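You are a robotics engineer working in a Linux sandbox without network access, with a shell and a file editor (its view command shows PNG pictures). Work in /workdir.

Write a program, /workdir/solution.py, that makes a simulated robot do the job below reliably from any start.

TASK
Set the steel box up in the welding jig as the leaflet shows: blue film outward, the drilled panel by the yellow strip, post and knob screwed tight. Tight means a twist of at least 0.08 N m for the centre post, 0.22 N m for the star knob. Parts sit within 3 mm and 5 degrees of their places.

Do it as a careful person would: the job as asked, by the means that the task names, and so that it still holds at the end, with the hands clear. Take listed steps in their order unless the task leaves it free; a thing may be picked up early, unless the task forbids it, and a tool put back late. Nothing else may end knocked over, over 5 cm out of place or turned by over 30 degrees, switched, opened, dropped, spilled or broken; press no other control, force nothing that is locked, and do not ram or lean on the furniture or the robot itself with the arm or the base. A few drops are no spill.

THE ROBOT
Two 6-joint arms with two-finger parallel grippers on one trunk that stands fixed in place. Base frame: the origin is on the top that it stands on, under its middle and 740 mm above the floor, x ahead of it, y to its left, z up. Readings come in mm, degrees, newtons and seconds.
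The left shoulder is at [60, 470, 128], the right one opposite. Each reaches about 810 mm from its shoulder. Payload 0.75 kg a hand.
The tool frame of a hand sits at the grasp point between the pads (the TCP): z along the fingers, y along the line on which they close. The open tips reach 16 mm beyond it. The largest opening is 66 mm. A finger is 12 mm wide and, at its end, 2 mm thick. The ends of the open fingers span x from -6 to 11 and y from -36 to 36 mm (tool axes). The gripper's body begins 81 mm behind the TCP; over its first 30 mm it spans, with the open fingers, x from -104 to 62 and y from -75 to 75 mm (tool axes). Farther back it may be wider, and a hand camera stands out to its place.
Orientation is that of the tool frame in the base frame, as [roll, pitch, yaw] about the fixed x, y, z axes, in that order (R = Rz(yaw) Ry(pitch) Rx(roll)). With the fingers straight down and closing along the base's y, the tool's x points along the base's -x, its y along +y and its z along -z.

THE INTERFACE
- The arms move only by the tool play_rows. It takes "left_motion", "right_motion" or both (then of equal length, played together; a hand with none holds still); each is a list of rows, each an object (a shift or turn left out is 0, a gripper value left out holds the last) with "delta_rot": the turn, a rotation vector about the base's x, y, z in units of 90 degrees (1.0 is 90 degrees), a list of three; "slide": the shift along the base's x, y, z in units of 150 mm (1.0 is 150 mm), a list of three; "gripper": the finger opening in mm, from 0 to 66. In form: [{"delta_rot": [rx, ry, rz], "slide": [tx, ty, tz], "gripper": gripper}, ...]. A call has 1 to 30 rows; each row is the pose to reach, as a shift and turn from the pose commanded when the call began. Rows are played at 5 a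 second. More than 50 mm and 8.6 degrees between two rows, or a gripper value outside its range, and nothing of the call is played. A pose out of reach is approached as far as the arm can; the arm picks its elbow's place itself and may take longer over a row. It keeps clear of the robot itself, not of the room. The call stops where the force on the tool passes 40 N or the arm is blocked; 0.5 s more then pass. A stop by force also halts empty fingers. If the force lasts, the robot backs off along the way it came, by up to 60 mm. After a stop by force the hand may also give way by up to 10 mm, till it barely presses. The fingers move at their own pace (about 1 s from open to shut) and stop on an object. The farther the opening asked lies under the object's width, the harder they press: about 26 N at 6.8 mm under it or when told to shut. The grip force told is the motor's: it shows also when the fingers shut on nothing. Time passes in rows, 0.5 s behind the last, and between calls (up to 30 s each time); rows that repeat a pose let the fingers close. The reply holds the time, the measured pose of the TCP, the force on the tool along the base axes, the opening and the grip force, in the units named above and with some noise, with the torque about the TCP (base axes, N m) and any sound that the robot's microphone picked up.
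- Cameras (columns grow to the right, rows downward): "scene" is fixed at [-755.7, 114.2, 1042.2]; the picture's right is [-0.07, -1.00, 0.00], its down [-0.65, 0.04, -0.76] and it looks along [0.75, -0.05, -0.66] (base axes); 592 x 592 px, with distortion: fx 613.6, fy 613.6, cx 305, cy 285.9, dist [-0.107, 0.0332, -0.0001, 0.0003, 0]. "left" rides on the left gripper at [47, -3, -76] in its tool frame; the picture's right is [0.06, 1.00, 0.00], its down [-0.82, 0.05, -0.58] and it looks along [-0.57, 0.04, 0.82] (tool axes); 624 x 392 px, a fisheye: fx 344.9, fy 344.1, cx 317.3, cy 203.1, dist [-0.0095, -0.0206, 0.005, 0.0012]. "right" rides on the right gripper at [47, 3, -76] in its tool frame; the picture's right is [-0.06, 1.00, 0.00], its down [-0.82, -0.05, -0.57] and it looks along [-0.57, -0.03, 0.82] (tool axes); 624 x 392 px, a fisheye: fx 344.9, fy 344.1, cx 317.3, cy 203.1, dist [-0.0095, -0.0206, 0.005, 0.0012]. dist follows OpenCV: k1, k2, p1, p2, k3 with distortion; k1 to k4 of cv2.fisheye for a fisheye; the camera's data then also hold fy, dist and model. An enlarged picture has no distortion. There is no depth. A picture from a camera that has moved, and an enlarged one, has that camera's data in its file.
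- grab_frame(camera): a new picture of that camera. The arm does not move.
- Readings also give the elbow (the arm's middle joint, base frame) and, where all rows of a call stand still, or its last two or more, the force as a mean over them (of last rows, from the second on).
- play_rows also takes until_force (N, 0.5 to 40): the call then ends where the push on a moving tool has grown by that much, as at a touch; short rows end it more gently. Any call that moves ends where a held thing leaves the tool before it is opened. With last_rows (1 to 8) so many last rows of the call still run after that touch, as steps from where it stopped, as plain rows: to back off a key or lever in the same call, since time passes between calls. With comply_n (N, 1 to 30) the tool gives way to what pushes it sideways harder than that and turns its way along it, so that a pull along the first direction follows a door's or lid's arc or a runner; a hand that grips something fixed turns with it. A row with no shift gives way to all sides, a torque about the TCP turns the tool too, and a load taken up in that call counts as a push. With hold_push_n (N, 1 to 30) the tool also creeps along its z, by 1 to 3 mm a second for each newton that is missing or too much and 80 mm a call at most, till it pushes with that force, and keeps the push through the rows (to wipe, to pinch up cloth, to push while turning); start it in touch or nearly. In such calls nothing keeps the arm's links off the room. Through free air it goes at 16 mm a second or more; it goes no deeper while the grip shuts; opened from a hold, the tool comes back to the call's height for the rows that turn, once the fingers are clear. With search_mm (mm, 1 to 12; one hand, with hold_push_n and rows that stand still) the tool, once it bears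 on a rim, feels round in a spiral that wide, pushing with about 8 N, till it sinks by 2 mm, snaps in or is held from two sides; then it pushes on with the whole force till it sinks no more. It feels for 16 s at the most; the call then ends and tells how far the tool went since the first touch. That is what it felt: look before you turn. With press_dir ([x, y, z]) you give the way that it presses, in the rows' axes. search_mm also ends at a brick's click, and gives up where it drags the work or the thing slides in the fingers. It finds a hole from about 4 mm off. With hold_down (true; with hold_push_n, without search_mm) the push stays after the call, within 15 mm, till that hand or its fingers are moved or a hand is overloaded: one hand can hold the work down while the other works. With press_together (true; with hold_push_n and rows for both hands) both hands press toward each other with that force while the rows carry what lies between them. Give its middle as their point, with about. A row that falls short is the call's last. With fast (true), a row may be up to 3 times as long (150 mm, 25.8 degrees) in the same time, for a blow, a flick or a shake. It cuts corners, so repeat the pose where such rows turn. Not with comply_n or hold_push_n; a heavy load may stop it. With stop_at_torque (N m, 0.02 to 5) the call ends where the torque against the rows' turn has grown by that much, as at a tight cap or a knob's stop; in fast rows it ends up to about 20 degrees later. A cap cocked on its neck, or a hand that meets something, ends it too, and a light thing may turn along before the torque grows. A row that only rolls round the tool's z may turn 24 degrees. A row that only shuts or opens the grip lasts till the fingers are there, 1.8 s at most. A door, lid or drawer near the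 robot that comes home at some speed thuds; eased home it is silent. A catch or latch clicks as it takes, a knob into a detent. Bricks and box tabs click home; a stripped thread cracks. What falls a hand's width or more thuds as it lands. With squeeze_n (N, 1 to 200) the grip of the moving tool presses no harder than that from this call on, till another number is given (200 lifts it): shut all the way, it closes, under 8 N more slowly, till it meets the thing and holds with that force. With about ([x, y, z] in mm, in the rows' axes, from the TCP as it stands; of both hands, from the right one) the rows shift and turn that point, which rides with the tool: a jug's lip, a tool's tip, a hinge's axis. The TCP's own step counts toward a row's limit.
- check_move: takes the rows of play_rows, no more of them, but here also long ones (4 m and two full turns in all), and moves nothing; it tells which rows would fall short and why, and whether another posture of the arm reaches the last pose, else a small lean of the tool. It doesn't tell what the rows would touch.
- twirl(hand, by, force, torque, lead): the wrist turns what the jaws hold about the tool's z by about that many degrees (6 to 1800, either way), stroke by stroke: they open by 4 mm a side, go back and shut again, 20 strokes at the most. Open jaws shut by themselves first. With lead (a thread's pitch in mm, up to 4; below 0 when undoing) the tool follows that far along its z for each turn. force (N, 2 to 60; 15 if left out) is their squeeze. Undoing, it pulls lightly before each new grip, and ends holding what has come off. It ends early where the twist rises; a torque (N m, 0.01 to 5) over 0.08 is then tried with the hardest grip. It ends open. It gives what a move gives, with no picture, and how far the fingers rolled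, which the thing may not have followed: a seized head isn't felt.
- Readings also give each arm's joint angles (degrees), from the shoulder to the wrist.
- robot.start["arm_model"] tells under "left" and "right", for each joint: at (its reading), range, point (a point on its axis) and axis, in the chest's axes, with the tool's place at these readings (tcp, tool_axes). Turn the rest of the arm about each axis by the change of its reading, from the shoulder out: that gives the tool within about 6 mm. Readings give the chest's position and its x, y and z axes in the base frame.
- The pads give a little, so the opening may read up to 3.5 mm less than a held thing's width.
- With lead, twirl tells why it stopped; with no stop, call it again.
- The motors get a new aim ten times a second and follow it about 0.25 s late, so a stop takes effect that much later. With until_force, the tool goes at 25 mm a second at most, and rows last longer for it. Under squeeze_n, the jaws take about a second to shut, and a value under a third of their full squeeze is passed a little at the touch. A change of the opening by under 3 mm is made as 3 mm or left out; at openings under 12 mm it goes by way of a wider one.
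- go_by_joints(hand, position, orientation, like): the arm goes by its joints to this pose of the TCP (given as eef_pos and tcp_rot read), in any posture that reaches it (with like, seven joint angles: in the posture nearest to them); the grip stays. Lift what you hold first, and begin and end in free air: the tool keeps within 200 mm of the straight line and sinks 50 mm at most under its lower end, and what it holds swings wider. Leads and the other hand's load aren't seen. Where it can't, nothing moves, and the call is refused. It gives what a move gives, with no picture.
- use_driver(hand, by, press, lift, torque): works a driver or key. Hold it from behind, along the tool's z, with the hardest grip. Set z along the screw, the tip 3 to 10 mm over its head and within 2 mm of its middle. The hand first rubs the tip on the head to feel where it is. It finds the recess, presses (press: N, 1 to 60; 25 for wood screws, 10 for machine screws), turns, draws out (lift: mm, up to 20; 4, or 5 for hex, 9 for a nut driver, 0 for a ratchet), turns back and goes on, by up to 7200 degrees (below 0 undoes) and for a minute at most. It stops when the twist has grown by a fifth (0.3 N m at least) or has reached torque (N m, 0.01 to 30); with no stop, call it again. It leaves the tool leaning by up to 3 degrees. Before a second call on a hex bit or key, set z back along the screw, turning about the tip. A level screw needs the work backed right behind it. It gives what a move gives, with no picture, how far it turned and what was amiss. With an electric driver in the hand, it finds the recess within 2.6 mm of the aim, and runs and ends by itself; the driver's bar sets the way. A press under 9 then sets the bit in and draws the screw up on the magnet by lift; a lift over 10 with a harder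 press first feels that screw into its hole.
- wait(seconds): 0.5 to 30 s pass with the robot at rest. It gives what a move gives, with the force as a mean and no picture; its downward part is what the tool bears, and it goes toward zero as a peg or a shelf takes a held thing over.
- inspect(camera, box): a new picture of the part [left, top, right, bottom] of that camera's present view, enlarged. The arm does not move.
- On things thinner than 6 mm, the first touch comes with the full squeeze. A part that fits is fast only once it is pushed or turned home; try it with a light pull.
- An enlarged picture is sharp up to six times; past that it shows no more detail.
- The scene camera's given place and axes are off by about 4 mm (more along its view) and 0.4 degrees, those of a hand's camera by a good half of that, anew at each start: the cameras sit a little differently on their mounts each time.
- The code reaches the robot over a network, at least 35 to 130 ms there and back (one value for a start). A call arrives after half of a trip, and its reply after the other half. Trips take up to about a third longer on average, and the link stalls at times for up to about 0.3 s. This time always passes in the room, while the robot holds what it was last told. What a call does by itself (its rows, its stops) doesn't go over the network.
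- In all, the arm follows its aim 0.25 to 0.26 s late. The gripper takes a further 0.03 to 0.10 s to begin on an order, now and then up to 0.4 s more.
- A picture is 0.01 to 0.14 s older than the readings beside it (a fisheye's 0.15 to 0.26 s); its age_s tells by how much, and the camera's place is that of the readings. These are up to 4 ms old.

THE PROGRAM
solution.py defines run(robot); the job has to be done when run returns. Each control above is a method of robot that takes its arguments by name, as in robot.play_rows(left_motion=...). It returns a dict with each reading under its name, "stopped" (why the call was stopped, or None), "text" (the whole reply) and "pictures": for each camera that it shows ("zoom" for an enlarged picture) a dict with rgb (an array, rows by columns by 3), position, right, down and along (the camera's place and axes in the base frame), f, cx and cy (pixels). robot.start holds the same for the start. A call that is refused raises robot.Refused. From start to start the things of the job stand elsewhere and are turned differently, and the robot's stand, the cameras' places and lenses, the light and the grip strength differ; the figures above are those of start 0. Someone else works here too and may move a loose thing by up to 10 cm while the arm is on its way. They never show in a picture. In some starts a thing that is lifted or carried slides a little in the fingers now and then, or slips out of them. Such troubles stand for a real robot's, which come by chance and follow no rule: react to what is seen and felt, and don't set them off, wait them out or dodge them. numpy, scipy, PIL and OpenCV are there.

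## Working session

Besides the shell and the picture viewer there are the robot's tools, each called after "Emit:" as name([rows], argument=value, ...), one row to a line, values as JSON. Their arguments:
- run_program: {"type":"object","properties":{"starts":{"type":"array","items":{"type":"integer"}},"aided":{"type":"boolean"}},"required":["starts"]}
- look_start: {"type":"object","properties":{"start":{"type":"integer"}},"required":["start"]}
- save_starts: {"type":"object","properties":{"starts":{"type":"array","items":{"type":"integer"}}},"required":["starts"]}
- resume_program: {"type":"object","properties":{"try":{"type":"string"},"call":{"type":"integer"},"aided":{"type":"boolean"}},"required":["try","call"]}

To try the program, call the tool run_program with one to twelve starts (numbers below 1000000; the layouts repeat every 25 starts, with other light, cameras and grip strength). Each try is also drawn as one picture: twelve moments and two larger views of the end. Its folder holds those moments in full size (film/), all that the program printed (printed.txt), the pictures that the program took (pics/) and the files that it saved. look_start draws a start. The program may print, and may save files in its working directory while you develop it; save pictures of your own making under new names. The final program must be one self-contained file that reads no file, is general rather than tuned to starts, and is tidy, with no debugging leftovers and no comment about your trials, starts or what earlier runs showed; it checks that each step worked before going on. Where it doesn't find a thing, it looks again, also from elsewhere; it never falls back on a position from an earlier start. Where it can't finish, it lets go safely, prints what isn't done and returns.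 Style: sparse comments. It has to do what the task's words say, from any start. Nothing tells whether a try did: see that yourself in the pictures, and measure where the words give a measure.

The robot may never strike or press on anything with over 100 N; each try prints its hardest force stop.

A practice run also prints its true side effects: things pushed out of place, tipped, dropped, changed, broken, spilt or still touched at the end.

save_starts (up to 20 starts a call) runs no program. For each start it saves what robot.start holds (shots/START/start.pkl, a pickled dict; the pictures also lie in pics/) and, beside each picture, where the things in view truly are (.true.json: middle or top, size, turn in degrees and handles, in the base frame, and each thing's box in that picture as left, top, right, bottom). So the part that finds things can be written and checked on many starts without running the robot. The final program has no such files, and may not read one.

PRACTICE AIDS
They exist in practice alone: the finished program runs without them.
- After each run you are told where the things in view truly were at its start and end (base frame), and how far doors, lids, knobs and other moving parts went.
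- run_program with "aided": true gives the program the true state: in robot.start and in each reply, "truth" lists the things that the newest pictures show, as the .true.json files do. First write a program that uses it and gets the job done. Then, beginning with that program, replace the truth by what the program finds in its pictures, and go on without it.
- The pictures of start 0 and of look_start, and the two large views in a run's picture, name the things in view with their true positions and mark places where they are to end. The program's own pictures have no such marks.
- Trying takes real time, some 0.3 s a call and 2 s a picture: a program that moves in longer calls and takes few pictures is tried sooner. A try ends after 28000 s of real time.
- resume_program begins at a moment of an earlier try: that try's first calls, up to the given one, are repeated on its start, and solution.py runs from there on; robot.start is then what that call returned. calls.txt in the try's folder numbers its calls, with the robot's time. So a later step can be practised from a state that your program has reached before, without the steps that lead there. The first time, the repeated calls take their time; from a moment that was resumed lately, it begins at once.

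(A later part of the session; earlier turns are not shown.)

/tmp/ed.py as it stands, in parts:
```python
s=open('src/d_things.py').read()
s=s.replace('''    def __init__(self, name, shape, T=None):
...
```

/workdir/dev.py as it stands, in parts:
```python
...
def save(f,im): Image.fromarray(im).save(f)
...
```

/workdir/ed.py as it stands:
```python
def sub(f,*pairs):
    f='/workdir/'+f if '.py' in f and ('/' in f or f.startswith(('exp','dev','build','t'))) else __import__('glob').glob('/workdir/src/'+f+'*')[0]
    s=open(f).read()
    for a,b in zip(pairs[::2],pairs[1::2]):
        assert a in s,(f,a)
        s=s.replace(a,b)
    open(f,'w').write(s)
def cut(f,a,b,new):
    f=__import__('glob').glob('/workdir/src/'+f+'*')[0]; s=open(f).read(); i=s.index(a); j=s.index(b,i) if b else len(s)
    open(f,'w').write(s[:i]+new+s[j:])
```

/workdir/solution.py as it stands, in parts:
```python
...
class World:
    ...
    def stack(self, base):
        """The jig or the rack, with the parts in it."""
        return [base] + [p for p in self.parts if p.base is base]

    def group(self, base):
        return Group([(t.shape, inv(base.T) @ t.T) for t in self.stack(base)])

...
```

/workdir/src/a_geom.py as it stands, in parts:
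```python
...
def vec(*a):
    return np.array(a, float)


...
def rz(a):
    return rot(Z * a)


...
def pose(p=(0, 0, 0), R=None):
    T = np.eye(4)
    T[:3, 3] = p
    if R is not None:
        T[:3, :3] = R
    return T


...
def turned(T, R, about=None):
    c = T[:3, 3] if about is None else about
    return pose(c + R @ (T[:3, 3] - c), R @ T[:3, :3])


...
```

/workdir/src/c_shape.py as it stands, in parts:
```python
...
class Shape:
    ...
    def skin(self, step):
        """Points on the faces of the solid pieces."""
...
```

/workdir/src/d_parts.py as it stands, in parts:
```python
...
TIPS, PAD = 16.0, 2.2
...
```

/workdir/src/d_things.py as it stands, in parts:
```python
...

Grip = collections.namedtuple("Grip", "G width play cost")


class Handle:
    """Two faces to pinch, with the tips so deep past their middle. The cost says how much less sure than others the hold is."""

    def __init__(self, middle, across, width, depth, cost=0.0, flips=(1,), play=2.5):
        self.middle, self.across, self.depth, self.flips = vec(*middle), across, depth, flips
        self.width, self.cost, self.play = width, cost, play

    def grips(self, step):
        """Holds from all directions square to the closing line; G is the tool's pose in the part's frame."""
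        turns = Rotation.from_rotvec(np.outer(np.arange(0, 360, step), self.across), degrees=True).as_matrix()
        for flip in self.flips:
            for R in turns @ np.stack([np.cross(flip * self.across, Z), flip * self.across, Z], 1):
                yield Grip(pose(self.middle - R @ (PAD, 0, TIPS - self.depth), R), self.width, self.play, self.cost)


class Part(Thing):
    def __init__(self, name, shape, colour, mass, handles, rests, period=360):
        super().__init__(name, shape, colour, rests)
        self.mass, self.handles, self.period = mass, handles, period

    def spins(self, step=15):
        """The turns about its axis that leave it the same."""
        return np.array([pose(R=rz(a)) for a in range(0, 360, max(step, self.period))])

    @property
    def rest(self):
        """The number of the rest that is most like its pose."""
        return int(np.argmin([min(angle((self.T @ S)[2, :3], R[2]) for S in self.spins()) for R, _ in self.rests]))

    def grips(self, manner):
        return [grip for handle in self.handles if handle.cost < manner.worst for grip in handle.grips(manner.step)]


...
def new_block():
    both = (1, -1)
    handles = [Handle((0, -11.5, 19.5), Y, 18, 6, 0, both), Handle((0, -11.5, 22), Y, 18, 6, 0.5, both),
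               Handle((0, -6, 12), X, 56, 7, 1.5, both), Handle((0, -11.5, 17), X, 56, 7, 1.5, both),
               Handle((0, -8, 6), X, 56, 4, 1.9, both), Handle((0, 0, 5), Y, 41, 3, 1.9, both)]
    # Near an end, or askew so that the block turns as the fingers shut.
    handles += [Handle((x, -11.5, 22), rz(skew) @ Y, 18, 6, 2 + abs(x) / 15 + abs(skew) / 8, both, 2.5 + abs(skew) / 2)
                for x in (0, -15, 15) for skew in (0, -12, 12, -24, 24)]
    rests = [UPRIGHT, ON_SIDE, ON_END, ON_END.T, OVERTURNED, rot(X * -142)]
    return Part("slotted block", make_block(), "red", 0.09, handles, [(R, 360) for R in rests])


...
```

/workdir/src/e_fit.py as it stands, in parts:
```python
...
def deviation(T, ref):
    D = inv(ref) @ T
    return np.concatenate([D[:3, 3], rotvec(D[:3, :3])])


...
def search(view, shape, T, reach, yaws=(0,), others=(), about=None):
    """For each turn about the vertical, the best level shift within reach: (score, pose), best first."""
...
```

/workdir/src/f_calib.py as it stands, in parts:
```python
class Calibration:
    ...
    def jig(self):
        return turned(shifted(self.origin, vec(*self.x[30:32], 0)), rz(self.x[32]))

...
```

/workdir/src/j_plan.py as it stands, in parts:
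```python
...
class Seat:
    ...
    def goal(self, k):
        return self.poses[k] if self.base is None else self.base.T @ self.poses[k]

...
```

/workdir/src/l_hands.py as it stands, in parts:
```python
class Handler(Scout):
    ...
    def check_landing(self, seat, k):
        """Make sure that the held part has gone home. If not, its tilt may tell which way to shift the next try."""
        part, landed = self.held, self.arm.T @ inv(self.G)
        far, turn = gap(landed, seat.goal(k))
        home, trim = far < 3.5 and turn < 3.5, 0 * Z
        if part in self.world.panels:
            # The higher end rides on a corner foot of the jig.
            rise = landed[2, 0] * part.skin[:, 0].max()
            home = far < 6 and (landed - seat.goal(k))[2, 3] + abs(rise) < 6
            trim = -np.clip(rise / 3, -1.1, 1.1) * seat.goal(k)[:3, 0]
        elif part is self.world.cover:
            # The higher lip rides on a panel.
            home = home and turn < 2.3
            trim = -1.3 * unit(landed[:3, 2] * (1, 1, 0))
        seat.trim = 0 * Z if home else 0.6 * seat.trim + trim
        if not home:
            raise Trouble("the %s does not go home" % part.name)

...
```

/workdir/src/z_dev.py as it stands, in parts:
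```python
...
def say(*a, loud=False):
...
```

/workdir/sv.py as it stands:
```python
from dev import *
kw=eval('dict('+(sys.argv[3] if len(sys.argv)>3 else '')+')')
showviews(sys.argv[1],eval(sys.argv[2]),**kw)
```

View /tmp/a.png

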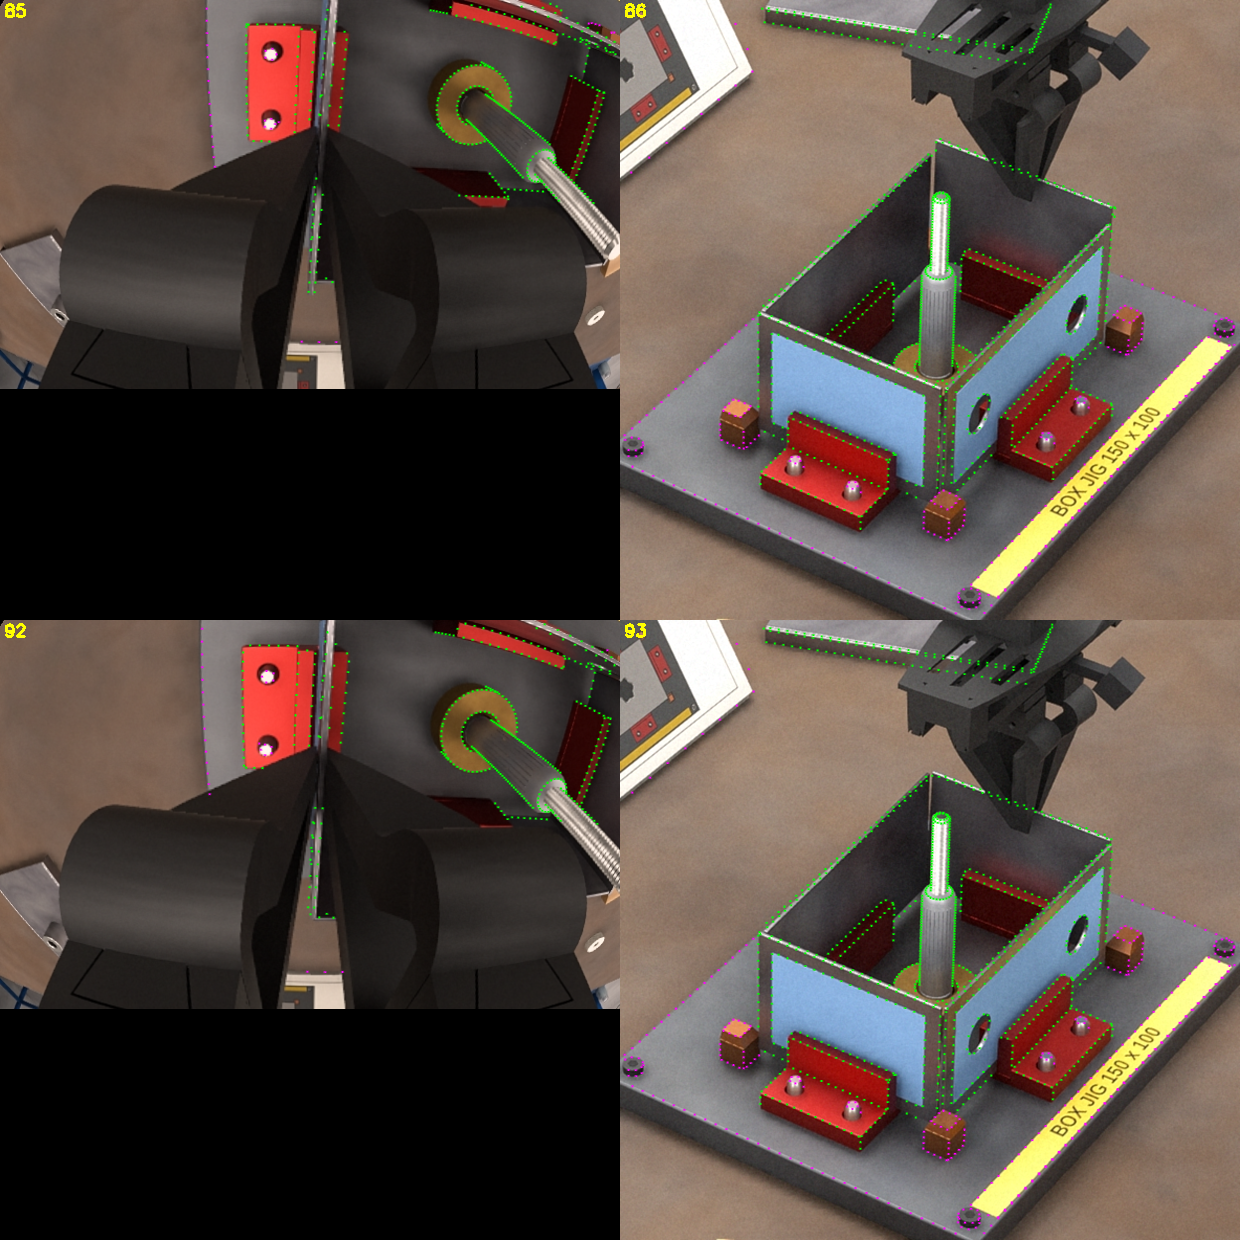

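```bash
cd /workdir; cat > t56.py <<'E'
import glob,re,numpy as np,sys
rows=[]
for f in sorted(glob.glob('runs/03[3-9]_start*/say.txt')+glob.glob('runs/04*_start*/say.txt')):
    L=open(f).read().splitlines(); c=None; landed=None; tr=None; fails=0
    for l in L:
        m=re.search(r'TRUTH centre post \[([-\d.]+) ([-\d.]+) 7[48]',l)
        if m: c=np.array([float(m.group(1)),float(m.group(2))])
        m=re.search(r'landed (\S+) \[(.*)\]',l)
        if m: landed=[float(x) for x in m.group(2).split()]
        if 'does not go home' in l and 'panel' in l: fails+=1
        m=re.search(r'TRUTH (\w+) side panel \[([-\d.]+) ([-\d.]+) (5\d).0\] y(\S+)',l)
        if m: tr=(m.group(1),np.array([float(m.group(2)),float(m.group(3))]),float(m.group(5)))
        m=re.search(r'check (\w+) panel (\S+) \d+ \[(.*?)\] loose \S+ \d+ \[(.*?)\]',l)
        if m and tr and c is not None:
            y=np.radians(tr[2]); d=tr[1]-c
            a=np.round(tr[2]/45)*45; u=np.array([np.cos(np.radians(tr[2])),np.sin(np.radians(tr[2]))])
            rows.append((f[5:-8],m.group(1),fails,landed[0],landed[5],float(m.group(4).split()[0]),float(m.group(4).split()[5]),tr[2],*(d)))
            fails=0
for r in rows:
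    if r[2] or abs(r[3])>1.3 or abs(r[5])>1 or abs(r[6])>1: print(r[0],r[1],'fails',r[2],'landed x',r[3],'yaw',r[4],'check x',r[5],'yaw',r[6],'truth yaw',r[7],'d',r[8:], 'along %.1f'%(r[8]*np.cos(np.radians(round(r[7]/5)*5))+r[9]*np.sin(np.radians(round(r[7]/5)*5))))
print(len(rows))
E
python3 t56.py | sed 's/np.float64//g'
```

```text
033_start12 short fails 0 landed x -1.0 yaw 0.5 check x -1.7 yaw 0.5 truth yaw 135.0 d ((53.0), (54.0)) along 0.7
033_start13 long fails 0 landed x -0.6 yaw 0.2 check x 1.6 yaw 0.0 truth yaw 45.0 d ((36.0), (-36.0)) along 0.0
033_start13 short fails 0 landed x -0.2 yaw 0.4 check x -1.7 yaw 0.3 truth yaw -45.0 d ((-53.0), (-54.0)) along 0.7
033_start15 short fails 0 landed x 0.8 yaw 0.3 check x -1.6 yaw 0.4 truth yaw 135.0 d ((53.0), (53.0)) along 0.0
033_start15 short fails 1 landed x 0.1 yaw 0.5 check x -0.2 yaw 0.4 truth yaw -45.0 d ((-54.0), (-53.0)) along -0.7
033_start7 short fails 1 landed x -0.9 yaw 0.4 check x -1.2 yaw 0.1 truth yaw -45.0 d ((-53.0), (-54.0)) along 0.7
033_start8 short fails 0 landed x 0.0 yaw 0.3 check x -1.2 yaw 0.0 truth yaw -45.0 d ((-54.0), (-53.0)) along -0.7
034_start25 short fails 0 landed x -2.9 yaw 1.4 check x 0.1 yaw 1.7 truth yaw 137.0 d ((52.0), (54.0)) along 1.4
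034_start26 drilled fails 1 landed x -0.5 yaw 0.2 check x -0.4 yaw 0.3 truth yaw -135.0 d ((-36.0), (36.0)) along -0.0
034_start26 short fails 1 landed x 0.2 yaw 0.2 check x 0.2 yaw 0.2 truth yaw 135.0 d ((53.0), (53.0)) along 0.0
034_start28 long fails 0 landed x -0.2 yaw 0.4 check x 1.6 yaw 0.4 truth yaw 45.0 d ((36.0), (-36.0)) along 0.0
034_start28 short fails 0 landed x 0.1 yaw 0.3 check x -1.2 yaw 0.1 truth yaw -45.0 d ((-53.0), (-54.0)) along 0.7
034_start41 drilled fails 0 landed x -0.3 yaw 0.2 check x 1.3 yaw 0.5 truth yaw -135.0 d ((-36.0), (37.0)) along -0.7
034_start41 short fails 0 landed x -0.9 yaw 0.4 check x -2.2 yaw 0.2 truth yaw 135.0 d ((54.0), (54.0)) along 0.0
034_start41 short fails 3 landed x -0.2 yaw 0.2 check x -0.4 yaw -0.1 truth yaw -45.0 d ((-53.0), (-54.0)) along 0.7
034_start43 short fails 1 landed x -2.1 yaw 0.2 check x 1.0 yaw 0.1 truth yaw 135.0 d ((53.0), (53.0)) along 0.0
034_start43 short fails 1 landed x 0.3 yaw 0.3 check x -0.0 yaw 0.4 truth yaw -45.0 d ((-54.0), (-54.0)) along -0.0
034_start7 short fails 0 landed x -0.2 yaw 0.4 check x -1.3 yaw 0.2 truth yaw -45.0 d ((-53.0), (-53.0)) along -0.0
035_start27 short fails 0 landed x -1.3 yaw 1.5 check x 0.1 yaw 1.4 truth yaw -43.0 d ((-53.0), (-55.0)) along 1.4
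035_start29 short fails 1 landed x -3.0 yaw 1.6 check x -0.8 yaw 1.5 truth yaw -43.0 d ((-52.0), (-55.0)) along 2.1
035_start33 short fails 0 landed x -1.0 yaw 0.7 check x -1.2 yaw 0.4 truth yaw -44.0 d ((-54.0), (-54.0)) along -0.0
035_start36 short fails 1 landed x -0.4 yaw 0.3 check x 0.1 yaw 0.1 truth yaw 136.0 d ((53.0), (54.0)) along 0.7
035_start44 short fails 0 landed x -0.7 yaw 0.2 check x -1.2 yaw -0.1 truth yaw -45.0 d ((-53.0), (-54.0)) along 0.7
115
```

```bash
cd /workdir; python3 - <<'E'
from ed import *
sub('l_hands','''            # The higher end rides on a corner foot of the jig.
            rise = landed[2, 0] * part.skin[:, 0].max()
            home = far < 6 and (landed - seat.goal(k))[2, 3] + abs(rise) < 6
            trim = -np.clip(rise / 3, -1.1, 1.1) * seat.goal(k)[:3, 0]
''','''            # An end that lies too far out rides high on a corner foot of the jig, or slips askew past it.
            off, rise = deviation(landed, seat.goal(k)), landed[2, 0] * part.skin[:, 0].max()
            askew = abs(off[0]) > 2 and abs(off[5]) > 1.1
            home = far < 6 and off[2] + abs(rise) < 6 and not askew
            trim = -np.clip(off[0] if askew else rise / 3, -1.1, 1.1) * seat.goal(k)[:3, 0]
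''')
E
grep -n -B12 -A8 "does not show in the fingers" runs/035_start30/say.txt | cut -c1-150 | head -90; grep -n -B8 -A6 "does not show in the fingers\|arm was stopped" runs/035_start31/say.txt | cut -c1-250 | head -70
```

```text
121-333 v29 MOUNTED purge ring
122-333 v29 plan slotted block(-12,143,13.2 t0 y59) cost 11.6 width 18 opening 34 lean 45 BOLD 6.0 [-73.5 16.1 131.4 -78.7 44.4 -43.2]
123-333 v29 go 3
124-350 v30 review slotted block(-12,143,13.2 t0 y59) 0.86 275 [1.1 2.0 0.2 -0.1 0.2 0.2]
125-354 v30 creep 0.19 1.58 [-1.3 -1.4 1.2 -0.4 -0.2 -0.9]
126-355 v30 creep -0.12 2.40 [-1.0 -0.1 1.1 -0.3 0.0 -1.5]
127-358 v30 at grip [0.2 0.5 0.5 0.1 0.1 0.4]
128-360 v30 gripped 17.20 [0.0 0.6 0.5 0.1 0.1 0.3]
129-362 v30 lifted [-0.4 0.9 0.5 -0.2 0.0 -0.4] 17.20
130-362 v30 go 3
131-367 v31 anchor 0.48 188 [-0.9 -1.4 0.3 -0.2 -0.0 -0.3]
132-367 v31 in hand slotted block 0.18 46 [-6.6 1.6 13.6 -2.7 1.3 1.7]
133:367 v31 TROUBLE the slotted block does not show in the fingers
134-370 v31 recover 17.20 True
135-371 v32 in hand slotted block 0.17 43 [-6.9 1.7 14.0 -2.9 1.8 1.7]
136-371 v32 go 1
137-374 v33 anchor 0.49 197 [-0.6 -1.1 0.3 -0.4 -0.0 -0.2]
138-374 v33 in hand slotted block 0.18 45 [0.3 0.9 1.5 -2.0 -5.4 -0.7]
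139:374 v33 TROUBLE the slotted block does not show in the fingers
140-376 v33 recover 17.20 True
141-378 v34 in hand slotted block 0.15 37 [-0.2 -0.1 -0.0 0.7 -0.3 1.8]
142-378 v34 go 1
143-380 v35 anchor 0.53 204 [-0.6 -1.6 -0.2 -0.3 -0.1 -0.2]
144-380 v35 in hand slotted block 0.16 38 [-3.6 0.8 8.6 -0.8 0.5 1.4]
145:380 v35 TROUBLE the slotted block does not show in the fingers
146-383 v35 recover 17.20 True
147-384 v36 in hand slotted block 0.15 38 [3.2 1.1 -2.6 3.2 -5.4 3.7]
148-384 v36 go 3
149-394 v37 in hand slotted block 0.14 36 [4.3 -1.9 -2.8 0.9 -5.8 4.7]
150-397 v37 creep 1.46 3.32 [-1.2 -0.2 -1.6 0.6 -0.2 -0.3]
151-402 v37 plan slotted block(568,524,12.6 t1 y135) cost 3.1 width 56 opening 66 lean 6  [5.0 46.4 66.3 -0.1 61.8 141.1]
152-402 v37 go 3
153-   TRUTH slotted block [565.0 508.0 14.0] y-70 t0
120-321 v28 check purge ring 0.95 138 [0.3 0.3 0.3 -0.0 -0.2 -0.0] loose 0.95 138 [0.8 0.3 0.1 -0.1 -0.9 -0.0]
121-321 v28 MOUNTED purge ring
122-321 v28 plan slotted block(-4,229,12.4 t0 y134) cost 9.8 width 56 opening 66 lean 45  [-69.8 2.0 152.4 -80.5 39.9 139.6]
123-321 v28 go 3
124-328 v29 review slotted block(-4,229,12.4 t0 y134) 0.96 177 [0.7 0.7 1.4 0.4 0.0 -0.2]
125-328 v29 review slotted block(58,60,12.1 t0 y119) 0.69 176 [-2.4 2.3 1.1 -0.2 0.1 -0.1]
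126-329 v29 REPLY None 
127-330 v29 REPLY None 
128:330 v29 TROUBLE the arm was stopped
129-330 v29 recover 65.90 False
130-334 v29 plan slotted block(57,57,13.2 t0 y119) cost 5.4 width 56 opening 66 lean 37  [-71.6 30.1 105.0 -46.2 50.0 113.0]
131-334 v29 go 1
132-339 v30 review slotted block(57,57,13.2 t0 y119) 0.95 175 [3.3 -2.2 0.8 0.5 -0.0 0.1]
133-339 v30 review slotted block(125,-14,12.8 t0 y67) 0.82 269 [-0.3 1.1 0.9 0.2 -0.0 0.1]
134-343 v30 creep -0.59 2.07 [0.5 0.0 0.5 -0.5 -0.1 -0.1]
--
226-472 v46 plan slotted block(-5,229,13.8 t1 y134) cost 11.0 width 56 opening 66 lean 53  [-62.4 8.8 154.4 -88.2 49.4 156.4]
227-472 v46 go 3
228-472 v46 CHECK left hand would fall short: row 23, 24, 25, 26, 27, 28 (row 23: the arm would meet the robot's body; short by 10.0 mm and 1.0 degrees; no clear posture reaches the last pose from here; it does with the tool turned by [7.0, 7.0, -12.
229-472 v46 plan slotted block(-5,229,13.8 t1 y134) cost 11.3 width 56 opening 66 lean 45  [-69.7 1.9 152.4 -80.5 40.4 139.8]
230-472 v46 go 3
231-483 v47 review slotted block(-5,229,13.8 t1 y134) 0.96 176 [0.2 -0.3 0.2 0.3 0.0 -0.0]
232-484 v47 REPLY None 
233-485 v47 REPLY None 
234:485 v47 TROUBLE the arm was stopped
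235-485 v47 recover 65.90 False
236-489 v47 plan slotted block(-5,229,14.0 t1 y134) cost 12.8 width 56 opening 66 lean 45  [-69.3 2.0 152.6 -80.7 40.7 140.4]
237-489 v47 go 1
238-489 v47 CHECK left hand would fall short: row 13, 14, 25, 26, 27, 28 (row 13: the arm would meet the robot's body; short by 5.0 mm and 0.0 degrees; another posture of the arm reaches the last pose) [-54.7 -15.3 151.8 -54.7 55.0 119.7] [-69.3 2.0 
239-489 v47 plan slotted block(-5,229,14.0 t1 y134) cost 10.8 width 18 opening 34 lean 55 BOLD 3.5 [-75.2 32.8 112.1 -29.0 83.7 156.2]
240-489 v47 go 1
--
242-506 v48 creep -1.18 1.40 [0.3 -1.8 0.2 -0.3 0.4 0.1]
243-507 v48 creep -0.86 0.02 [-0.2 -0.9 0.5 -1.6 -0.1 1.3]
244-509 v48 at grip [-0.1 -0.6 0.4 0.1 0.1 0.3]
245-510 v48 gripped 17.20 [-0.0 -0.4 0.4 0.1 0.1 0.1]
246-512 v48 lifted [0.1 0.9 -0.3 -0.0 -0.1 -0.0] 17.20
247-512 v48 go 3
248-516 v49 anchor 0.82 406 [0.7 -1.3 0.3 -0.3 0.1 -0.2]
249-516 v49 in hand slotted block 0.40 69 [0.4 2.5 2.8 1.7 10.1 -2.7]
250:516 v49 TROUBLE the slotted block does not show in the fingers
251-519 v49 recover 17.20 True
252-520 v50 in hand slotted block 0.41 71 [0.6 2.3 2.2 1.7 10.6 -2.9]
253-520 v50 go 2
254-527 v51 in hand slotted block 0.75 113 [-0.5 -2.1 -1.2 -8.4 -0.6 -6.5]
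255-531 v51 creep 0.01 1.82 [0.3 0.3 -0.3 0.1 -0.6 -0.5]
256-532 v51 creep 1.81 4.55 [-0.6 0.2 -1.9 0.2 -0.3 -0.3]
```

```bash
cd /workdir; sed -n 153,175p runs/035_start30/say.txt | cut -c1-150; sed -n 239,275p runs/035_start31/say.txt | cut -c1-150; python3 sv.py 035_start30 "[30,31,37,38]" "size=620,cols=2"; cp /tmp/a.png /tmp/b.png;  python3 sv.py 035_start31 "[48,49,50,51]" "size=620,cols=2"; python3 -c "
from PIL import Image
a,b=Image.open('/tmp/b.png'),Image.open('/tmp/a.png'); c=Image.new('RGB',(a.width,a.height+b.height)); c.paste(a,(0,0)); c.paste(b,(0,a.height)); c=c.resize((c.width*4//5,c.height*4//5)); c.save('/tmp/a.png')"; cat src/j_plan.py
```

```text
   TRUTH slotted block [565.0 508.0 14.0] y-70 t0
412 v38 review slotted block(568,524,12.6 t1 y135) 0.88 232 [4.8 4.0 -0.2 -0.5 -0.6 -24.1]
412 v38 review peg board(556,401,4.9 t0 y35) 0.90 208 [-1.5 -1.5 -1.2 -0.0 0.4 -0.1]
412 v38 review washer(673,490,4.4 t0 y-0) 0.77 118 [0.3 0.3 0.1 -0.1 -0.2 0.0]
412 v38 plan slotted block(562,524,12.4 t0 y111) cost 3.3 width 18 opening 34 lean 29  [18.4 48.9 66.4 -37.6 67.0 -75.7]
412 v38 go 1
424 v39 review slotted block(562,524,12.4 t0 y111) 0.95 195 [0.4 0.3 -0.5 0.1 0.1 -0.1]
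429 v39 creep -0.67 0.80 [-0.4 -0.0 0.5 0.2 -0.1 -0.1]
431 v39 creep -1.11 1.47 [-0.2 0.2 0.7 2.1 -0.4 -0.3]
432 v39 at grip [0.5 0.0 0.9 0.0 -0.3 -0.2]
433 v39 gripped 17.20 [1.1 -0.1 0.4 0.0 -0.3 -0.2]
435 v39 lifted [-0.9 0.1 -0.0 -0.1 -0.0 0.1] 17.20
435 v39 go 3
443 v40 anchor 0.65 359 [-0.3 -0.9 0.1 -0.1 0.1 -0.0]
443 v40 in hand slotted block 0.96 165 [-0.1 -0.1 -0.2 0.1 -0.1 -0.2]
447 v41 anchor 0.65 261 [-0.1 -1.0 -0.1 -0.1 0.1 -0.0]
447 v41 in hand slotted block 0.94 161 [0.0 -0.0 -0.1 0.1 -0.0 -0.0]
447 v41 at gate 16 0 0 [-0.3 0.2 -0.2 0.4 0.2 0.1]
448 v41 creep -0.37 1.11 [-0.5 -0.0 -0.0 -0.1 -0.3 -0.0]
449 v41 creep 0.44 2.07 [-0.5 0.2 -0.8 -0.3 -0.5 -0.2]
451 v41 creep -0.41 1.66 [-0.3 0.0 0.1 -0.6 -0.8 -0.3]
451 v42 anchor 0.57 174 [-0.1 -1.0 -0.2 -0.1 0.1 -0.0]
451 v42 in hand slotted block 0.97 152 [0.1 -0.0 -0.1 0.0 0.1 0.1]
489 v47 plan slotted block(-5,229,14.0 t1 y134) cost 10.8 width 18 opening 34 lean 55 BOLD 3.5 [-75.2 32.8 112.1 -29.0 83.7 156.2]
489 v47 go 1
502 v48 review slotted block(-5,229,14.0 t1 y134) 0.94 272 [2.4 -1.2 0.4 -1.0 -0.3 -0.2]
506 v48 creep -1.18 1.40 [0.3 -1.8 0.2 -0.3 0.4 0.1]
507 v48 creep -0.86 0.02 [-0.2 -0.9 0.5 -1.6 -0.1 1.3]
509 v48 at grip [-0.1 -0.6 0.4 0.1 0.1 0.3]
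510 v48 gripped 17.20 [-0.0 -0.4 0.4 0.1 0.1 0.1]
512 v48 lifted [0.1 0.9 -0.3 -0.0 -0.1 -0.0] 17.20
512 v48 go 3
516 v49 anchor 0.82 406 [0.7 -1.3 0.3 -0.3 0.1 -0.2]
516 v49 in hand slotted block 0.40 69 [0.4 2.5 2.8 1.7 10.1 -2.7]
516 v49 TROUBLE the slotted block does not show in the fingers
519 v49 recover 17.20 True
520 v50 in hand slotted block 0.41 71 [0.6 2.3 2.2 1.7 10.6 -2.9]
520 v50 go 2
527 v51 in hand slotted block 0.75 113 [-0.5 -2.1 -1.2 -8.4 -0.6 -6.5]
531 v51 creep 0.01 1.82 [0.3 0.3 -0.3 0.1 -0.6 -0.5]
532 v51 creep 1.81 4.55 [-0.6 0.2 -1.9 0.2 -0.3 -0.3]
536 v51 plan slotted block(570,452,12.9 t0 y-90) cost 3.6 width 18 opening 34 lean 30  [10.2 49.9 64.0 -26.7 74.3 -70.7]
536 v51 go 1
   TRUTH slotted block [571.0 468.0 14.0] y93 t0
543 v52 review slotted block(570,452,12.9 t0 y-90) 1.00 204 [-1.4 0.1 -1.3 0.1 0.1 1.9]
547 v52 creep -0.56 0.61 [1.2 -0.5 0.1 -0.2 0.2 -0.3]
548 v52 creep -0.44 -0.19 [0.7 -0.4 0.7 1.5 -0.4 -0.6]
549 v52 at grip [0.0 -0.1 0.2 -0.0 -0.1 0.1]
551 v52 gripped 17.20 [-1.1 -0.4 -1.4 -0.1 0.3 0.1]
552 v52 lifted [-0.1 -0.0 0.5 0.1 -0.2 0.4] 17.20
552 v52 go 3
559 v53 anchor 0.88 866 [-0.3 -1.1 -0.2 -0.3 0.1 -0.1]
559 v53 in hand slotted block 0.95 170 [-1.9 -0.1 4.1 -0.3 -0.1 -0.2]
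563 v54 anchor 0.88 732 [-0.3 -1.3 -0.2 -0.3 0.1 -0.1]
563 v54 in hand slotted block 0.97 173 [0.0 -0.0 0.0 0.1 0.0 0.0]
563 v54 at gate 16 0 0 [0.0 -0.2 -0.8 0.1 -0.0 0.2]
564 v54 creep 0.57 1.21 [-0.3 0.2 -1.0 -0.5 -0.2 0.1]
565 v54 creep -0.36 0.88 [-0.5 -0.4 0.1 -1.0 -0.4 0.0]
567 v54 creep 0.47 2.64 [0.1 -0.9 -0.7 -0.8 -0.2 -0.1]
567 v55 anchor 0.87 506 [-0.3 -1.1 -0.3 -0.2 0.1 -0.1]


def lean(T):
    return angle(T[:3, 2], -Z)


def backed(T, distance):
    return T @ pose(-Z * distance)


def leans(poses, grips):
    """The tool's lean for each grip on a part in each of these poses."""
    return np.degrees(np.arccos(np.clip(-np.array([g.G[:3, 2] for g in grips]) @ np.array(poses)[:, 2, :3].T, -1, 1)))


Manner = collections.namedtuple("Manner", "steepest give step spin worst spots spares")
Plan = collections.namedtuple("Plan", "cost seat grip G opening")
CAREFUL = Manner(steepest=61, give=0.0, step=7.5, spin=15, worst=2, spots=3, spares=((16, 0), (9, 0.7)))
BOLD = Manner(steepest=71, give=3.5, step=2.5, spin=5, worst=9, spots=7, spares=((16, 0), (9, 0.7), (34, 0.7)))


class Seat:
    """Where a part is to go: poses on a base, and the heights over them at which it has to enter something."""

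    def __init__(self, base, poses, gates=(), hover=None, bulge=0.0, steepest=53, manner=CAREFUL):
        self.base, self.poses, self.gates, self.bulge, self.manner = base, poses, gates, bulge, manner
        self.hover = hover or max(gates, default=0) + 22
        self.steepest = steepest if base else manner.steepest
        self.trim = np.zeros(3)

    def goal(self, k):
        return self.poses[k] if self.base is None else self.base.T @ self.poses[k]

    def over(self, k, rise, aside=(0, 0)):
        return shifted(self.goal(k) @ pose((*aside, 0)), Z * rise + self.trim)


class Planner:
    """Weighs holds and places by the arm's reach and the room round the hand."""

    STANDOFF = 50.0

    def __init__(self, arm, world):
        self.arm, self.world = arm, world
        self.shunned = []

    def shun(self, T, penalty=4.0):
        """Make a pose dearer; from a penalty of 4 on it is not tried again."""
        self.shunned.append((T, penalty))

    def hopeful(self, poses, steepest):
        """A quick test of many tool poses for their lean, the arm's length and the table."""
        wrists = poses[..., :3, 3] - HAND * poses[..., :3, 2] - self.arm.shoulder
        lowest = (poses[..., 2, :3] @ CORNERS.T).min(-1) + poses[..., 2, 3]
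        return ((poses[..., 2, 2] < -math.cos(math.radians(steepest))) & (lowest > -2)
                & (np.linalg.norm(wrists, axis=-1) < UPPER + FORE + 20))

    def strain(self, poses, obstacles, opening, load, give):
        """How awkward it is to go through these poses; infinite where it cannot be done."""
        balls, reach, room, postures = hand_points(opening, give), 30.0, 25.0, []
        for T in poses:
            room = min(room, obstacles.around(T, balls, limit=25))
            if room < 6.2:
                return math.inf
            postures.append(self.arm.model.joints(T, load))
            reach = min(reach, slack(postures[-1]))
            if reach < 0.3:
                return math.inf
        if np.ptp(postures, axis=0).max() > 40 or obstacles.around_arm(postures[0], self.arm.shoulder) < 10:
            return math.inf
        penalty = sum(penalty for T, penalty in self.shunned if (gap(poses[0], T) < vec(12, 7)).all())
        bend = 0.5 * (40 / postures[0][2]) ** 2 + (max(0, postures[0][2] - 125) / 14) ** 2
        return bend + 5 / (1.5 + reach) + 3 / (room - 5) + (lean(poses[0]) / 40) ** 2 + (penalty if penalty < 4 else math.inf)

    def standoff(self, T):
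        return shifted(backed(T, self.STANDOFF), Z * lean(T) / 4)

    def lift(self, part):
        """How far a part has to go straight up to be free of the others."""
        post = self.world.post
        aside = norm((part.centre - self.world.jig.centre)[:2])
        if part in self.world.panels and aside < 110:
            return 85.0
        return max(25.0, apply(post.T, Z * 125)[2] - part.T[2, 3]) if post.base and aside < 8 else 25.0

    def taking(self, part, T, width, obstacles, manner):
        """The cost of taking a part with the tool at T, and the opening to come with."""
        if slack(self.arm.model.joints(shifted(T, Z * 25), part.mass)) > 0:
            way = [T, backed(T, 12), backed(T, 25), self.standoff(T)]
            for spare, extra in manner.spares:
                opening = min(66.0, width + spare)
                cost = self.strain(way, obstacles, opening, 0.0, manner.give)
                if cost < math.inf:
                    return cost + extra, opening
        return math.inf, 66.0

    def placing(self, part, G, width, seat, obstacles):
        """The cost of the best of a seat's poses for a part held in this way, and that pose's number."""
        poses = np.array([seat.goal(k) @ G for k in range(len(seat.poses))])
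        opening, options = min(66.0, width + 8), [(math.inf, 0)]
        for k in np.flatnonzero(self.hopeful(poses, seat.steepest + 2)):
            T = poses[k]
            if (lean(T) / 40) ** 2 + 0.6 < min(options)[0]:
                if seat.base is None:
                    # Where the fingers reach the table first, the part is let go that little above it.
                    T = shifted(T, Z * np.clip(1.5 - apply(T, hand_points(opening)[:, :3])[:, 2].min(), 0, 4))
                way = [T, backed(T, 20), self.standoff(T), shifted(T, Z * 15), shifted(T, Z * seat.hover)]
                options.append((self.strain(way, obstacles, opening, part.mass, seat.manner.give), k))
        return min(options)

    def takes_well(self, part, T, grips, useful, most):
        """Whether a part that lay at T could be taken by a useful one of these grips, at a bearable cost."""
        here, part.T = part.T, T
        around = self.world.surroundings(part)
        part.T = here
        poses = T @ part.spins() @ np.array([g.G for g in grips])[:, None]
        return any(useful(i) and self.taking(part, poses[i, j], grips[i].width, around, CAREFUL)[0] < most
                   for i, j in sorted(np.argwhere(self.hopeful(poses, 56)), key=lambda ij: poses[tuple(ij)][2, 2]))

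    def stopovers(self, part, goal=None, count=None):
        """Seats where a part can be taken anew for its goal, in the first so many of its rests; then with less room to spare."""
        w = self.world
        if part in w.panels:
            yield Seat(w.rack, [slot @ pose(R=rz(a)) for slot in w.free_slots() for a in (0, 180)], (18,), hover=95)
            return
        spots, obstacles, grips = w.bare_spots(part), w.obstacles(part), part.grips(CAREFUL)

        def serving(R):
            T = part.lying(R, Z)
            return [g for g in grips if lean(T @ g.G) < 56 and min(apply(T @ g.G, PALM)[:, 2]) > 9]

        @functools.cache
        def reaches_goal(i):
            return not goal or self.placing(part, upright[i].G, upright[i].width, goal, obstacles)[0] < 8

        upright = serving(UPRIGHT)
        for manner, (R, _) in itertools.product((CAREFUL, BOLD), part.rests[:count]):
            poses = [part.lying(rz(a) @ R, spot) for spot in spots[:manner.spots] for a in ANY_WAY]
            poses = [P for P in poses if obstacles.around(P, with_radius(part.skin, 0), table=False) > 12]
            if R is UPRIGHT:
                poses = [P for P in poses if self.takes_well(part, P, upright, reaches_goal, 4.5 if manner is CAREFUL else 8)]
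            elif manner is CAREFUL:
                onward = serving(ON_SIDE) if R[2, 2] < -0.2 else upright
                poses = [P for P in poses if self.takes_well(part, P, onward, lambda i: True, 6)]
            spins = part.spins()[:1] if R is UPRIGHT else part.spins()[::3]
            yield Seat(None, [P @ S for P in poses for S in spins], manner=manner)

    def choose(self, part, seat):
        """The best plan to take a part for a seat, with G the tool's pose on the part as it lies; or None."""
        around, without = self.world.surroundings(part), self.world.obstacles(part)
        grips, spins = part.grips(seat.manner), part.spins(seat.manner.spin)
        if not seat.poses:
            return None
        holds = spins @ np.array([g.G for g in grips])[:, None]
        first = np.where(self.hopeful(part.T @ holds, seat.manner.steepest), leans(part.T @ spins, grips), math.inf)
        last = leans([seat.goal(k) for k in range(len(seat.poses))], grips).min(1)
        ends = [g.cost for g in grips] + np.where(last > seat.steepest, math.inf, (last / 40) ** 2)
        bounds = ends + (first.min(1) / 40) ** 2 + 1.2
        plan = Plan(math.inf, seat, None, None, None)
        for i in np.argsort(bounds):
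            if bounds[i] >= plan.cost:
                break
            grip = grips[i]
            cost, opening, j = min((*self.taking(part, part.T @ holds[i, j], grip.width, around, seat.manner), j)
                                   for j in np.flatnonzero(first[i] < math.inf))
            if cost + ends[i] + 0.6 < plan.cost:
                cost += grip.cost + self.placing(part, grip.G, grip.width, seat, without)[0]
                plan = min(plan, Plan(cost, seat, grip, holds[i, j], opening), key=lambda p: p.cost)
        return plan if plan.grip else None
```

View /tmp/a.png

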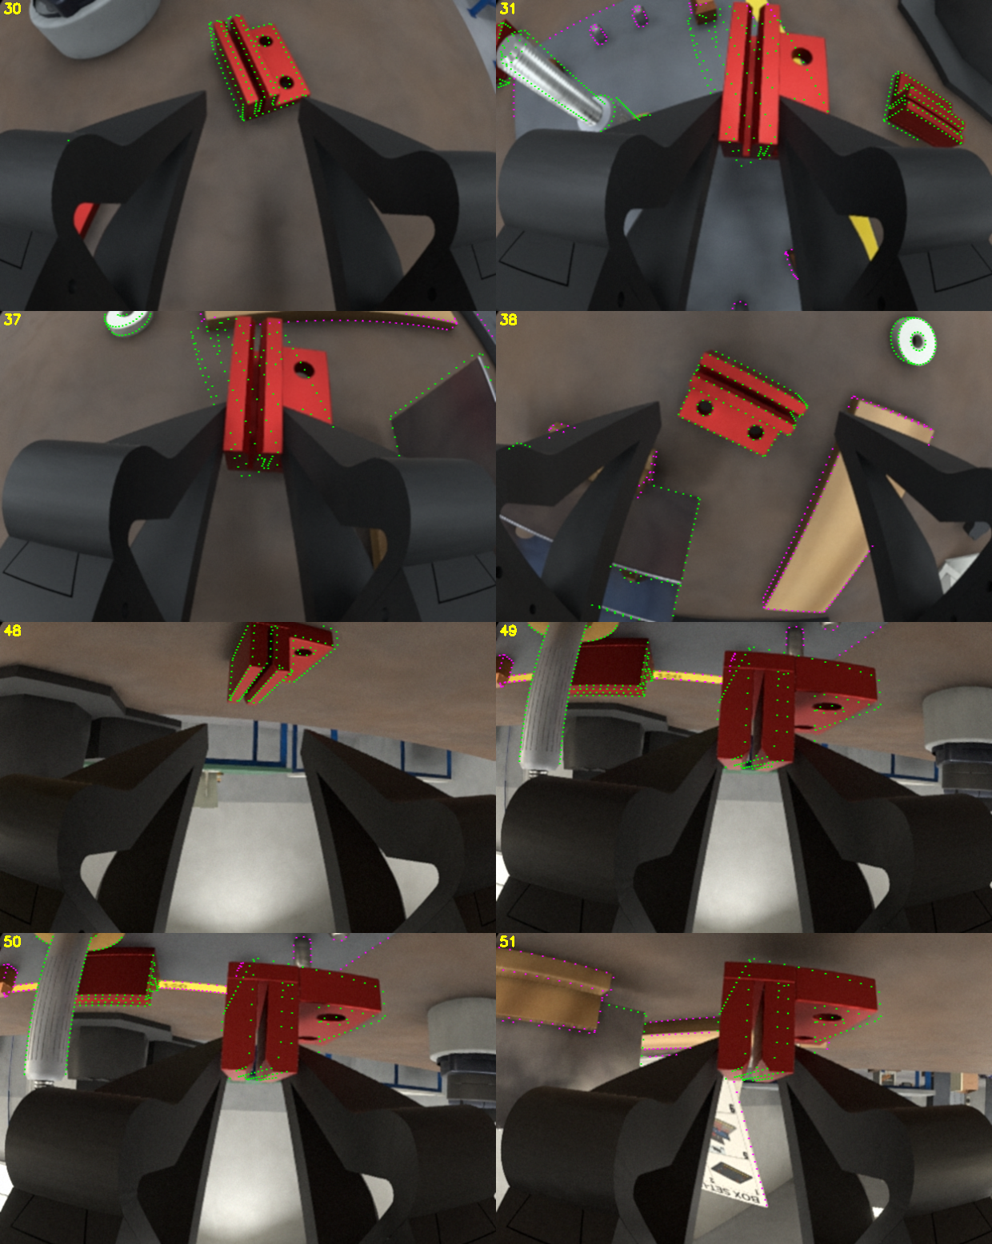

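```bash
cd /workdir; python3 - <<'E'
from ed import *
sub('d_things','"G width play cost")','"G coming width play cost")')
cut('d_things','class Handle:','class Part(Thing)','''class Handle:
    """Two faces to pinch, with the tips so deep past their middle. The cost says how much less sure than others the hold is.
    Fingers that come askew turn the part as they shut."""

    def __init__(self, middle, across, width, depth, cost=0.0, flips=(1,), skew=0.0):
        self.middle, self.across, self.depth, self.flips = vec(*middle), across, depth, flips
        self.width, self.cost, self.skew = width, cost, skew

    def grips(self, step):
        """Holds from all directions square to the closing line; G is the tool's pose in the part's frame."""
        turns = Rotation.from_rotvec(np.outer(np.arange(0, 360, step), self.across), degrees=True).as_matrix()
        for flip in self.flips:
            for R in turns @ np.stack([np.cross(flip * self.across, Z), flip * self.across, Z], 1):
                G = pose(self.middle - R @ (PAD, 0, TIPS - self.depth), R)
                yield Grip(G, turned(G, rz(self.skew), self.middle), self.width, 2.5 + abs(self.skew) / 2, self.cost)


''')
sub('d_things','''    # Near an end, or askew so that the block turns as the fingers shut.
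    handles += [Handle((x, -11.5, 22), rz(skew) @ Y, 18, 6, 2 + abs(x) / 15 + abs(skew) / 8, both, 2.5 + abs(skew) / 2)''','''    handles += [Handle((x, -11.5, 22), Y, 18, 6, 2 + abs(x) / 15 + abs(skew) / 8, both, skew)''')
sub('j_plan','holds = spins @ np.array([g.G for g in grips])[:, None]','holds = spins @ np.array([g.coming for g in grips])[:, None]')
E
grep -n "def turned" -A4 src/a_geom.py
for s in 29; do grep -B9 -A8 "post does not go home" runs/035_start$s/say.txt | cut -c1-150; done;  for s in 33 38; do echo; grep -B12 -A22 "cover does not go home" runs/035_start$s/say.txt | cut -c1-150; done
```

```text
76:def turned(T, R, about=None):
77-    c = T[:3, 3] if about is None else about
78-    return pose(c + R @ (T[:3, 3] - c), R @ T[:3, :3])
79-
80-
111 v19 in hand centre post 0.86 252 [-0.2 -0.2 -0.7 -0.1 -0.0 -0.0]
115 v20 anchor 0.99 290 [0.2 0.2 0.1 0.0 -0.0 0.1]
115 v20 in hand centre post 0.80 231 [0.1 -0.0 -0.2 -0.0 -0.2 -0.0]
115 v20 at gate 7 0 0 [0.2 0.3 -0.4 -0.0 -0.2 -0.1]
117 v20 creep 0.55 1.80 [-0.3 0.1 -0.4 -0.7 -0.7 -0.1]
118 v20 creep 0.49 3.58 [0.6 -0.4 -0.7 -0.9 -1.0 -0.4]
118 v21 anchor 0.98 283 [0.3 0.4 0.1 0.0 -0.0 0.1]
118 v21 in hand centre post 0.58 169 [-3.3 0.3 9.7 0.2 5.4 0.0]
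118 v21 landed -0.30 [-3.9 -1.2 -9.7 -1.6 5.3 0.4]
118 v21 TROUBLE the centre post does not go home
121 v21 recover 14.80 True
123 v22 in hand centre post 0.63 206 [-1.9 0.3 4.7 -0.1 -1.6 -0.0]
123 v22 go 1
125 v23 anchor 0.98 302 [0.1 0.2 -0.1 0.0 -0.0 0.0]
125 v23 in hand centre post 0.66 214 [0.1 0.0 -0.1 0.0 0.0 0.0]
134 v24 anchor 0.99 302 [0.4 0.3 0.1 0.0 -0.0 0.1]
134 v24 in hand centre post 0.65 212 [0.2 0.1 0.0 0.1 0.2 0.0]
138 v24 at gate 7 0 0 [0.3 0.1 0.2 -0.2 -0.2 -0.2]

703 v90 in hand cover 0.97 210 [-0.0 -0.1 0.0 0.1 0.0 0.0]
703 v90 at gate 42 0 0 [-0.3 0.2 0.3 0.0 -0.3 -0.0]
705 v90 creep -0.90 3.47 [1.0 -0.5 0.7 -0.2 -0.8 -0.5]
707 v91 anchor 0.88 160 [0.0 0.1 -0.2 -0.1 0.0 -0.1]
707 v91 in hand cover 0.95 192 [0.2 0.1 -0.1 -0.0 -0.3 -0.1]
710 v91 at gate 8 0 0 [-0.2 -0.3 -0.2 0.1 -0.5 0.0]
711 v91 creep 1.46 5.96 [-0.2 0.5 -1.6 0.6 -0.7 -0.8]
712 v91 creep 3.55 9.41 [-0.0 0.9 -3.3 0.7 -1.0 -0.9]
   TRUTH drilled side panel [278.0 286.0 57.0] y-136 t3
712 v92 anchor 0.88 172 [-0.0 0.2 -0.3 -0.1 0.1 0.0]
712 v92 in hand cover 0.95 194 [0.9 -0.1 -0.2 0.2 -4.1 -1.4]
712 v92 landed 2.30 [-0.1 0.7 2.5 4.0 -0.3 2.1]
712 v92 TROUBLE the cover does not go home
714 v92 recover 23.80 True
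   TRUTH drilled side panel [279.0 287.0 56.0] y-136 t0
716 v93 in hand cover 0.92 201 [-0.1 0.1 0.1 0.3 0.3 0.5]
716 v93 go 1
718 v94 anchor 0.00 0 [0.0 0.0 0.0 0.0 0.0 0.0]
718 v94 in hand cover 0.89 194 [-0.1 0.1 0.1 -0.1 0.2 -0.0]
724 v95 anchor 0.00 0 [0.0 0.0 0.0 0.0 0.0 0.0]
724 v95 in hand cover 0.87 190 [0.0 -0.1 0.1 0.1 0.1 -0.1]
729 v95 at gate 42 0 0 [0.3 -0.3 -0.1 0.2 -0.0 0.0]
730 v95 creep -1.11 0.30 [-0.1 -0.1 0.0 -0.5 -1.4 -0.1]
735 v96 anchor 0.81 110 [0.4 0.4 0.2 0.0 0.0 -0.1]
735 v96 in hand cover 0.91 186 [0.2 0.1 -0.1 0.0 -0.3 0.0]
737 v96 at gate 8 0 0 [-0.2 -0.3 -0.9 -0.2 -0.3 0.0]
738 v96 creep -0.04 4.00 [0.6 -0.4 -0.1 0.0 -0.4 -0.4]
739 v96 creep 0.65 3.05 [0.6 -0.8 -0.6 -0.1 -0.9 -0.5]
739 v97 anchor 0.93 183 [-0.1 0.5 0.0 0.0 0.1 -0.1]
739 v97 in hand cover 0.95 191 [0.1 0.1 0.0 0.7 0.3 -0.0]
739 v97 landed -0.40 [-0.2 2.0 -0.2 0.2 0.3 0.9]
   TRUTH top cover [313.0 252.0 98.0] y46 t0
744 v98 anchor 0.95 499 [-0.1 0.3 -0.1 0.1 0.2 -0.1]
744 v99 afar 0.77 990 [4.2 1.0 -3.6 0.2 -0.5 -0.1]
744 v99 check cover 0.78 463 [0.2 1.4 -0.1 0.4 0.0 0.6] loose 0.80 478 [0.4 1.7 0.4 0.5 -0.6 1.0]

684 v92 creep 3.26 2.52 [-0.4 0.2 -2.9 -0.0 -0.0 -0.4]
686 v92 creep 3.02 4.39 [-0.2 0.0 -2.8 -0.1 -0.1 -0.5]
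687 v92 creep 3.12 4.16 [-0.2 0.0 -2.8 -0.1 -0.1 -0.5]
688 v92 creep 3.15 3.71 [-0.3 0.0 -2.8 -0.1 -0.1 -0.5]
689 v92 creep 3.18 5.18 [-0.3 0.1 -2.8 -0.1 -0.1 -0.5]
690 v92 creep 3.16 4.79 [-0.3 0.1 -2.8 -0.1 -0.1 -0.5]
691 v92 creep 3.16 4.43 [-0.3 0.0 -2.8 -0.1 -0.1 -0.5]
692 v92 creep 4.70 6.72 [-0.2 0.0 -4.6 -0.3 -0.3 -0.6]
   TRUTH drilled side panel [243.0 253.0 56.0] y-135 t2
692 v93 anchor 0.93 194 [-0.1 -0.3 0.2 -0.2 0.1 -0.1]
692 v93 in hand cover 0.97 169 [-0.9 -0.4 0.4 -1.6 3.1 -0.7]
692 v93 landed 3.60 [0.4 -0.9 3.1 -3.8 -1.2 0.5]
692 v93 TROUBLE the cover does not go home
694 v93 recover 23.20 True
   TRUTH drilled side panel [243.0 252.0 56.0] y-135 t0
696 v94 in hand cover 0.86 168 [0.1 0.1 0.0 0.4 -0.5 1.0]
696 v94 go 1
699 v95 anchor 0.00 0 [-0.0 0.0 0.0 0.0 0.0 0.0]
699 v95 in hand cover 0.89 172 [0.1 0.1 0.0 0.0 -0.2 0.0]
704 v96 anchor 0.00 0 [-0.0 0.0 0.0 0.0 0.0 0.0]
704 v96 in hand cover 0.89 172 [0.0 -0.1 -0.1 0.0 -0.1 0.0]
706 v96 at gate 42 0 0 [-0.1 0.0 -0.5 0.1 -0.4 0.2]
707 v96 creep 1.84 2.23 [0.4 -0.3 -1.8 0.1 -0.1 -0.4]
710 v97 anchor 0.92 150 [0.1 0.0 0.7 -0.0 0.0 0.0]
710 v97 in hand cover 0.88 157 [0.2 0.1 -0.1 -0.1 0.4 -0.2]
713 v97 at gate 8 0 0 [0.3 0.1 -0.0 0.0 -0.3 0.1]
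714 v97 creep 0.99 1.60 [0.5 -0.5 -1.0 0.1 0.3 -0.6]
715 v97 creep 1.48 2.64 [-0.4 0.4 -1.5 0.1 0.4 -0.7]
715 v98 anchor 0.92 186 [0.2 -0.3 -0.0 -0.1 0.0 -0.0]
715 v98 in hand cover 0.93 163 [-0.2 0.0 0.6 0.7 -0.2 -0.2]
715 v98 landed 0.50 [0.5 -0.3 0.5 1.0 -0.1 1.2]
   TRUTH top cover [279.0 215.0 98.0] y-134 t0
720 v99 anchor 0.96 382 [0.1 0.1 0.1 -0.1 0.0 -0.0]
720 v100 afar 0.90 1224 [-1.1 2.1 -3.8 0.3 0.2 0.2]
720 v100 check cover 0.73 555 [0.6 -0.3 0.6 -0.3 -0.5 1.2] loose 0.74 574 [0.8 -0.5 1.1 -0.5 -0.8 1.1]
```

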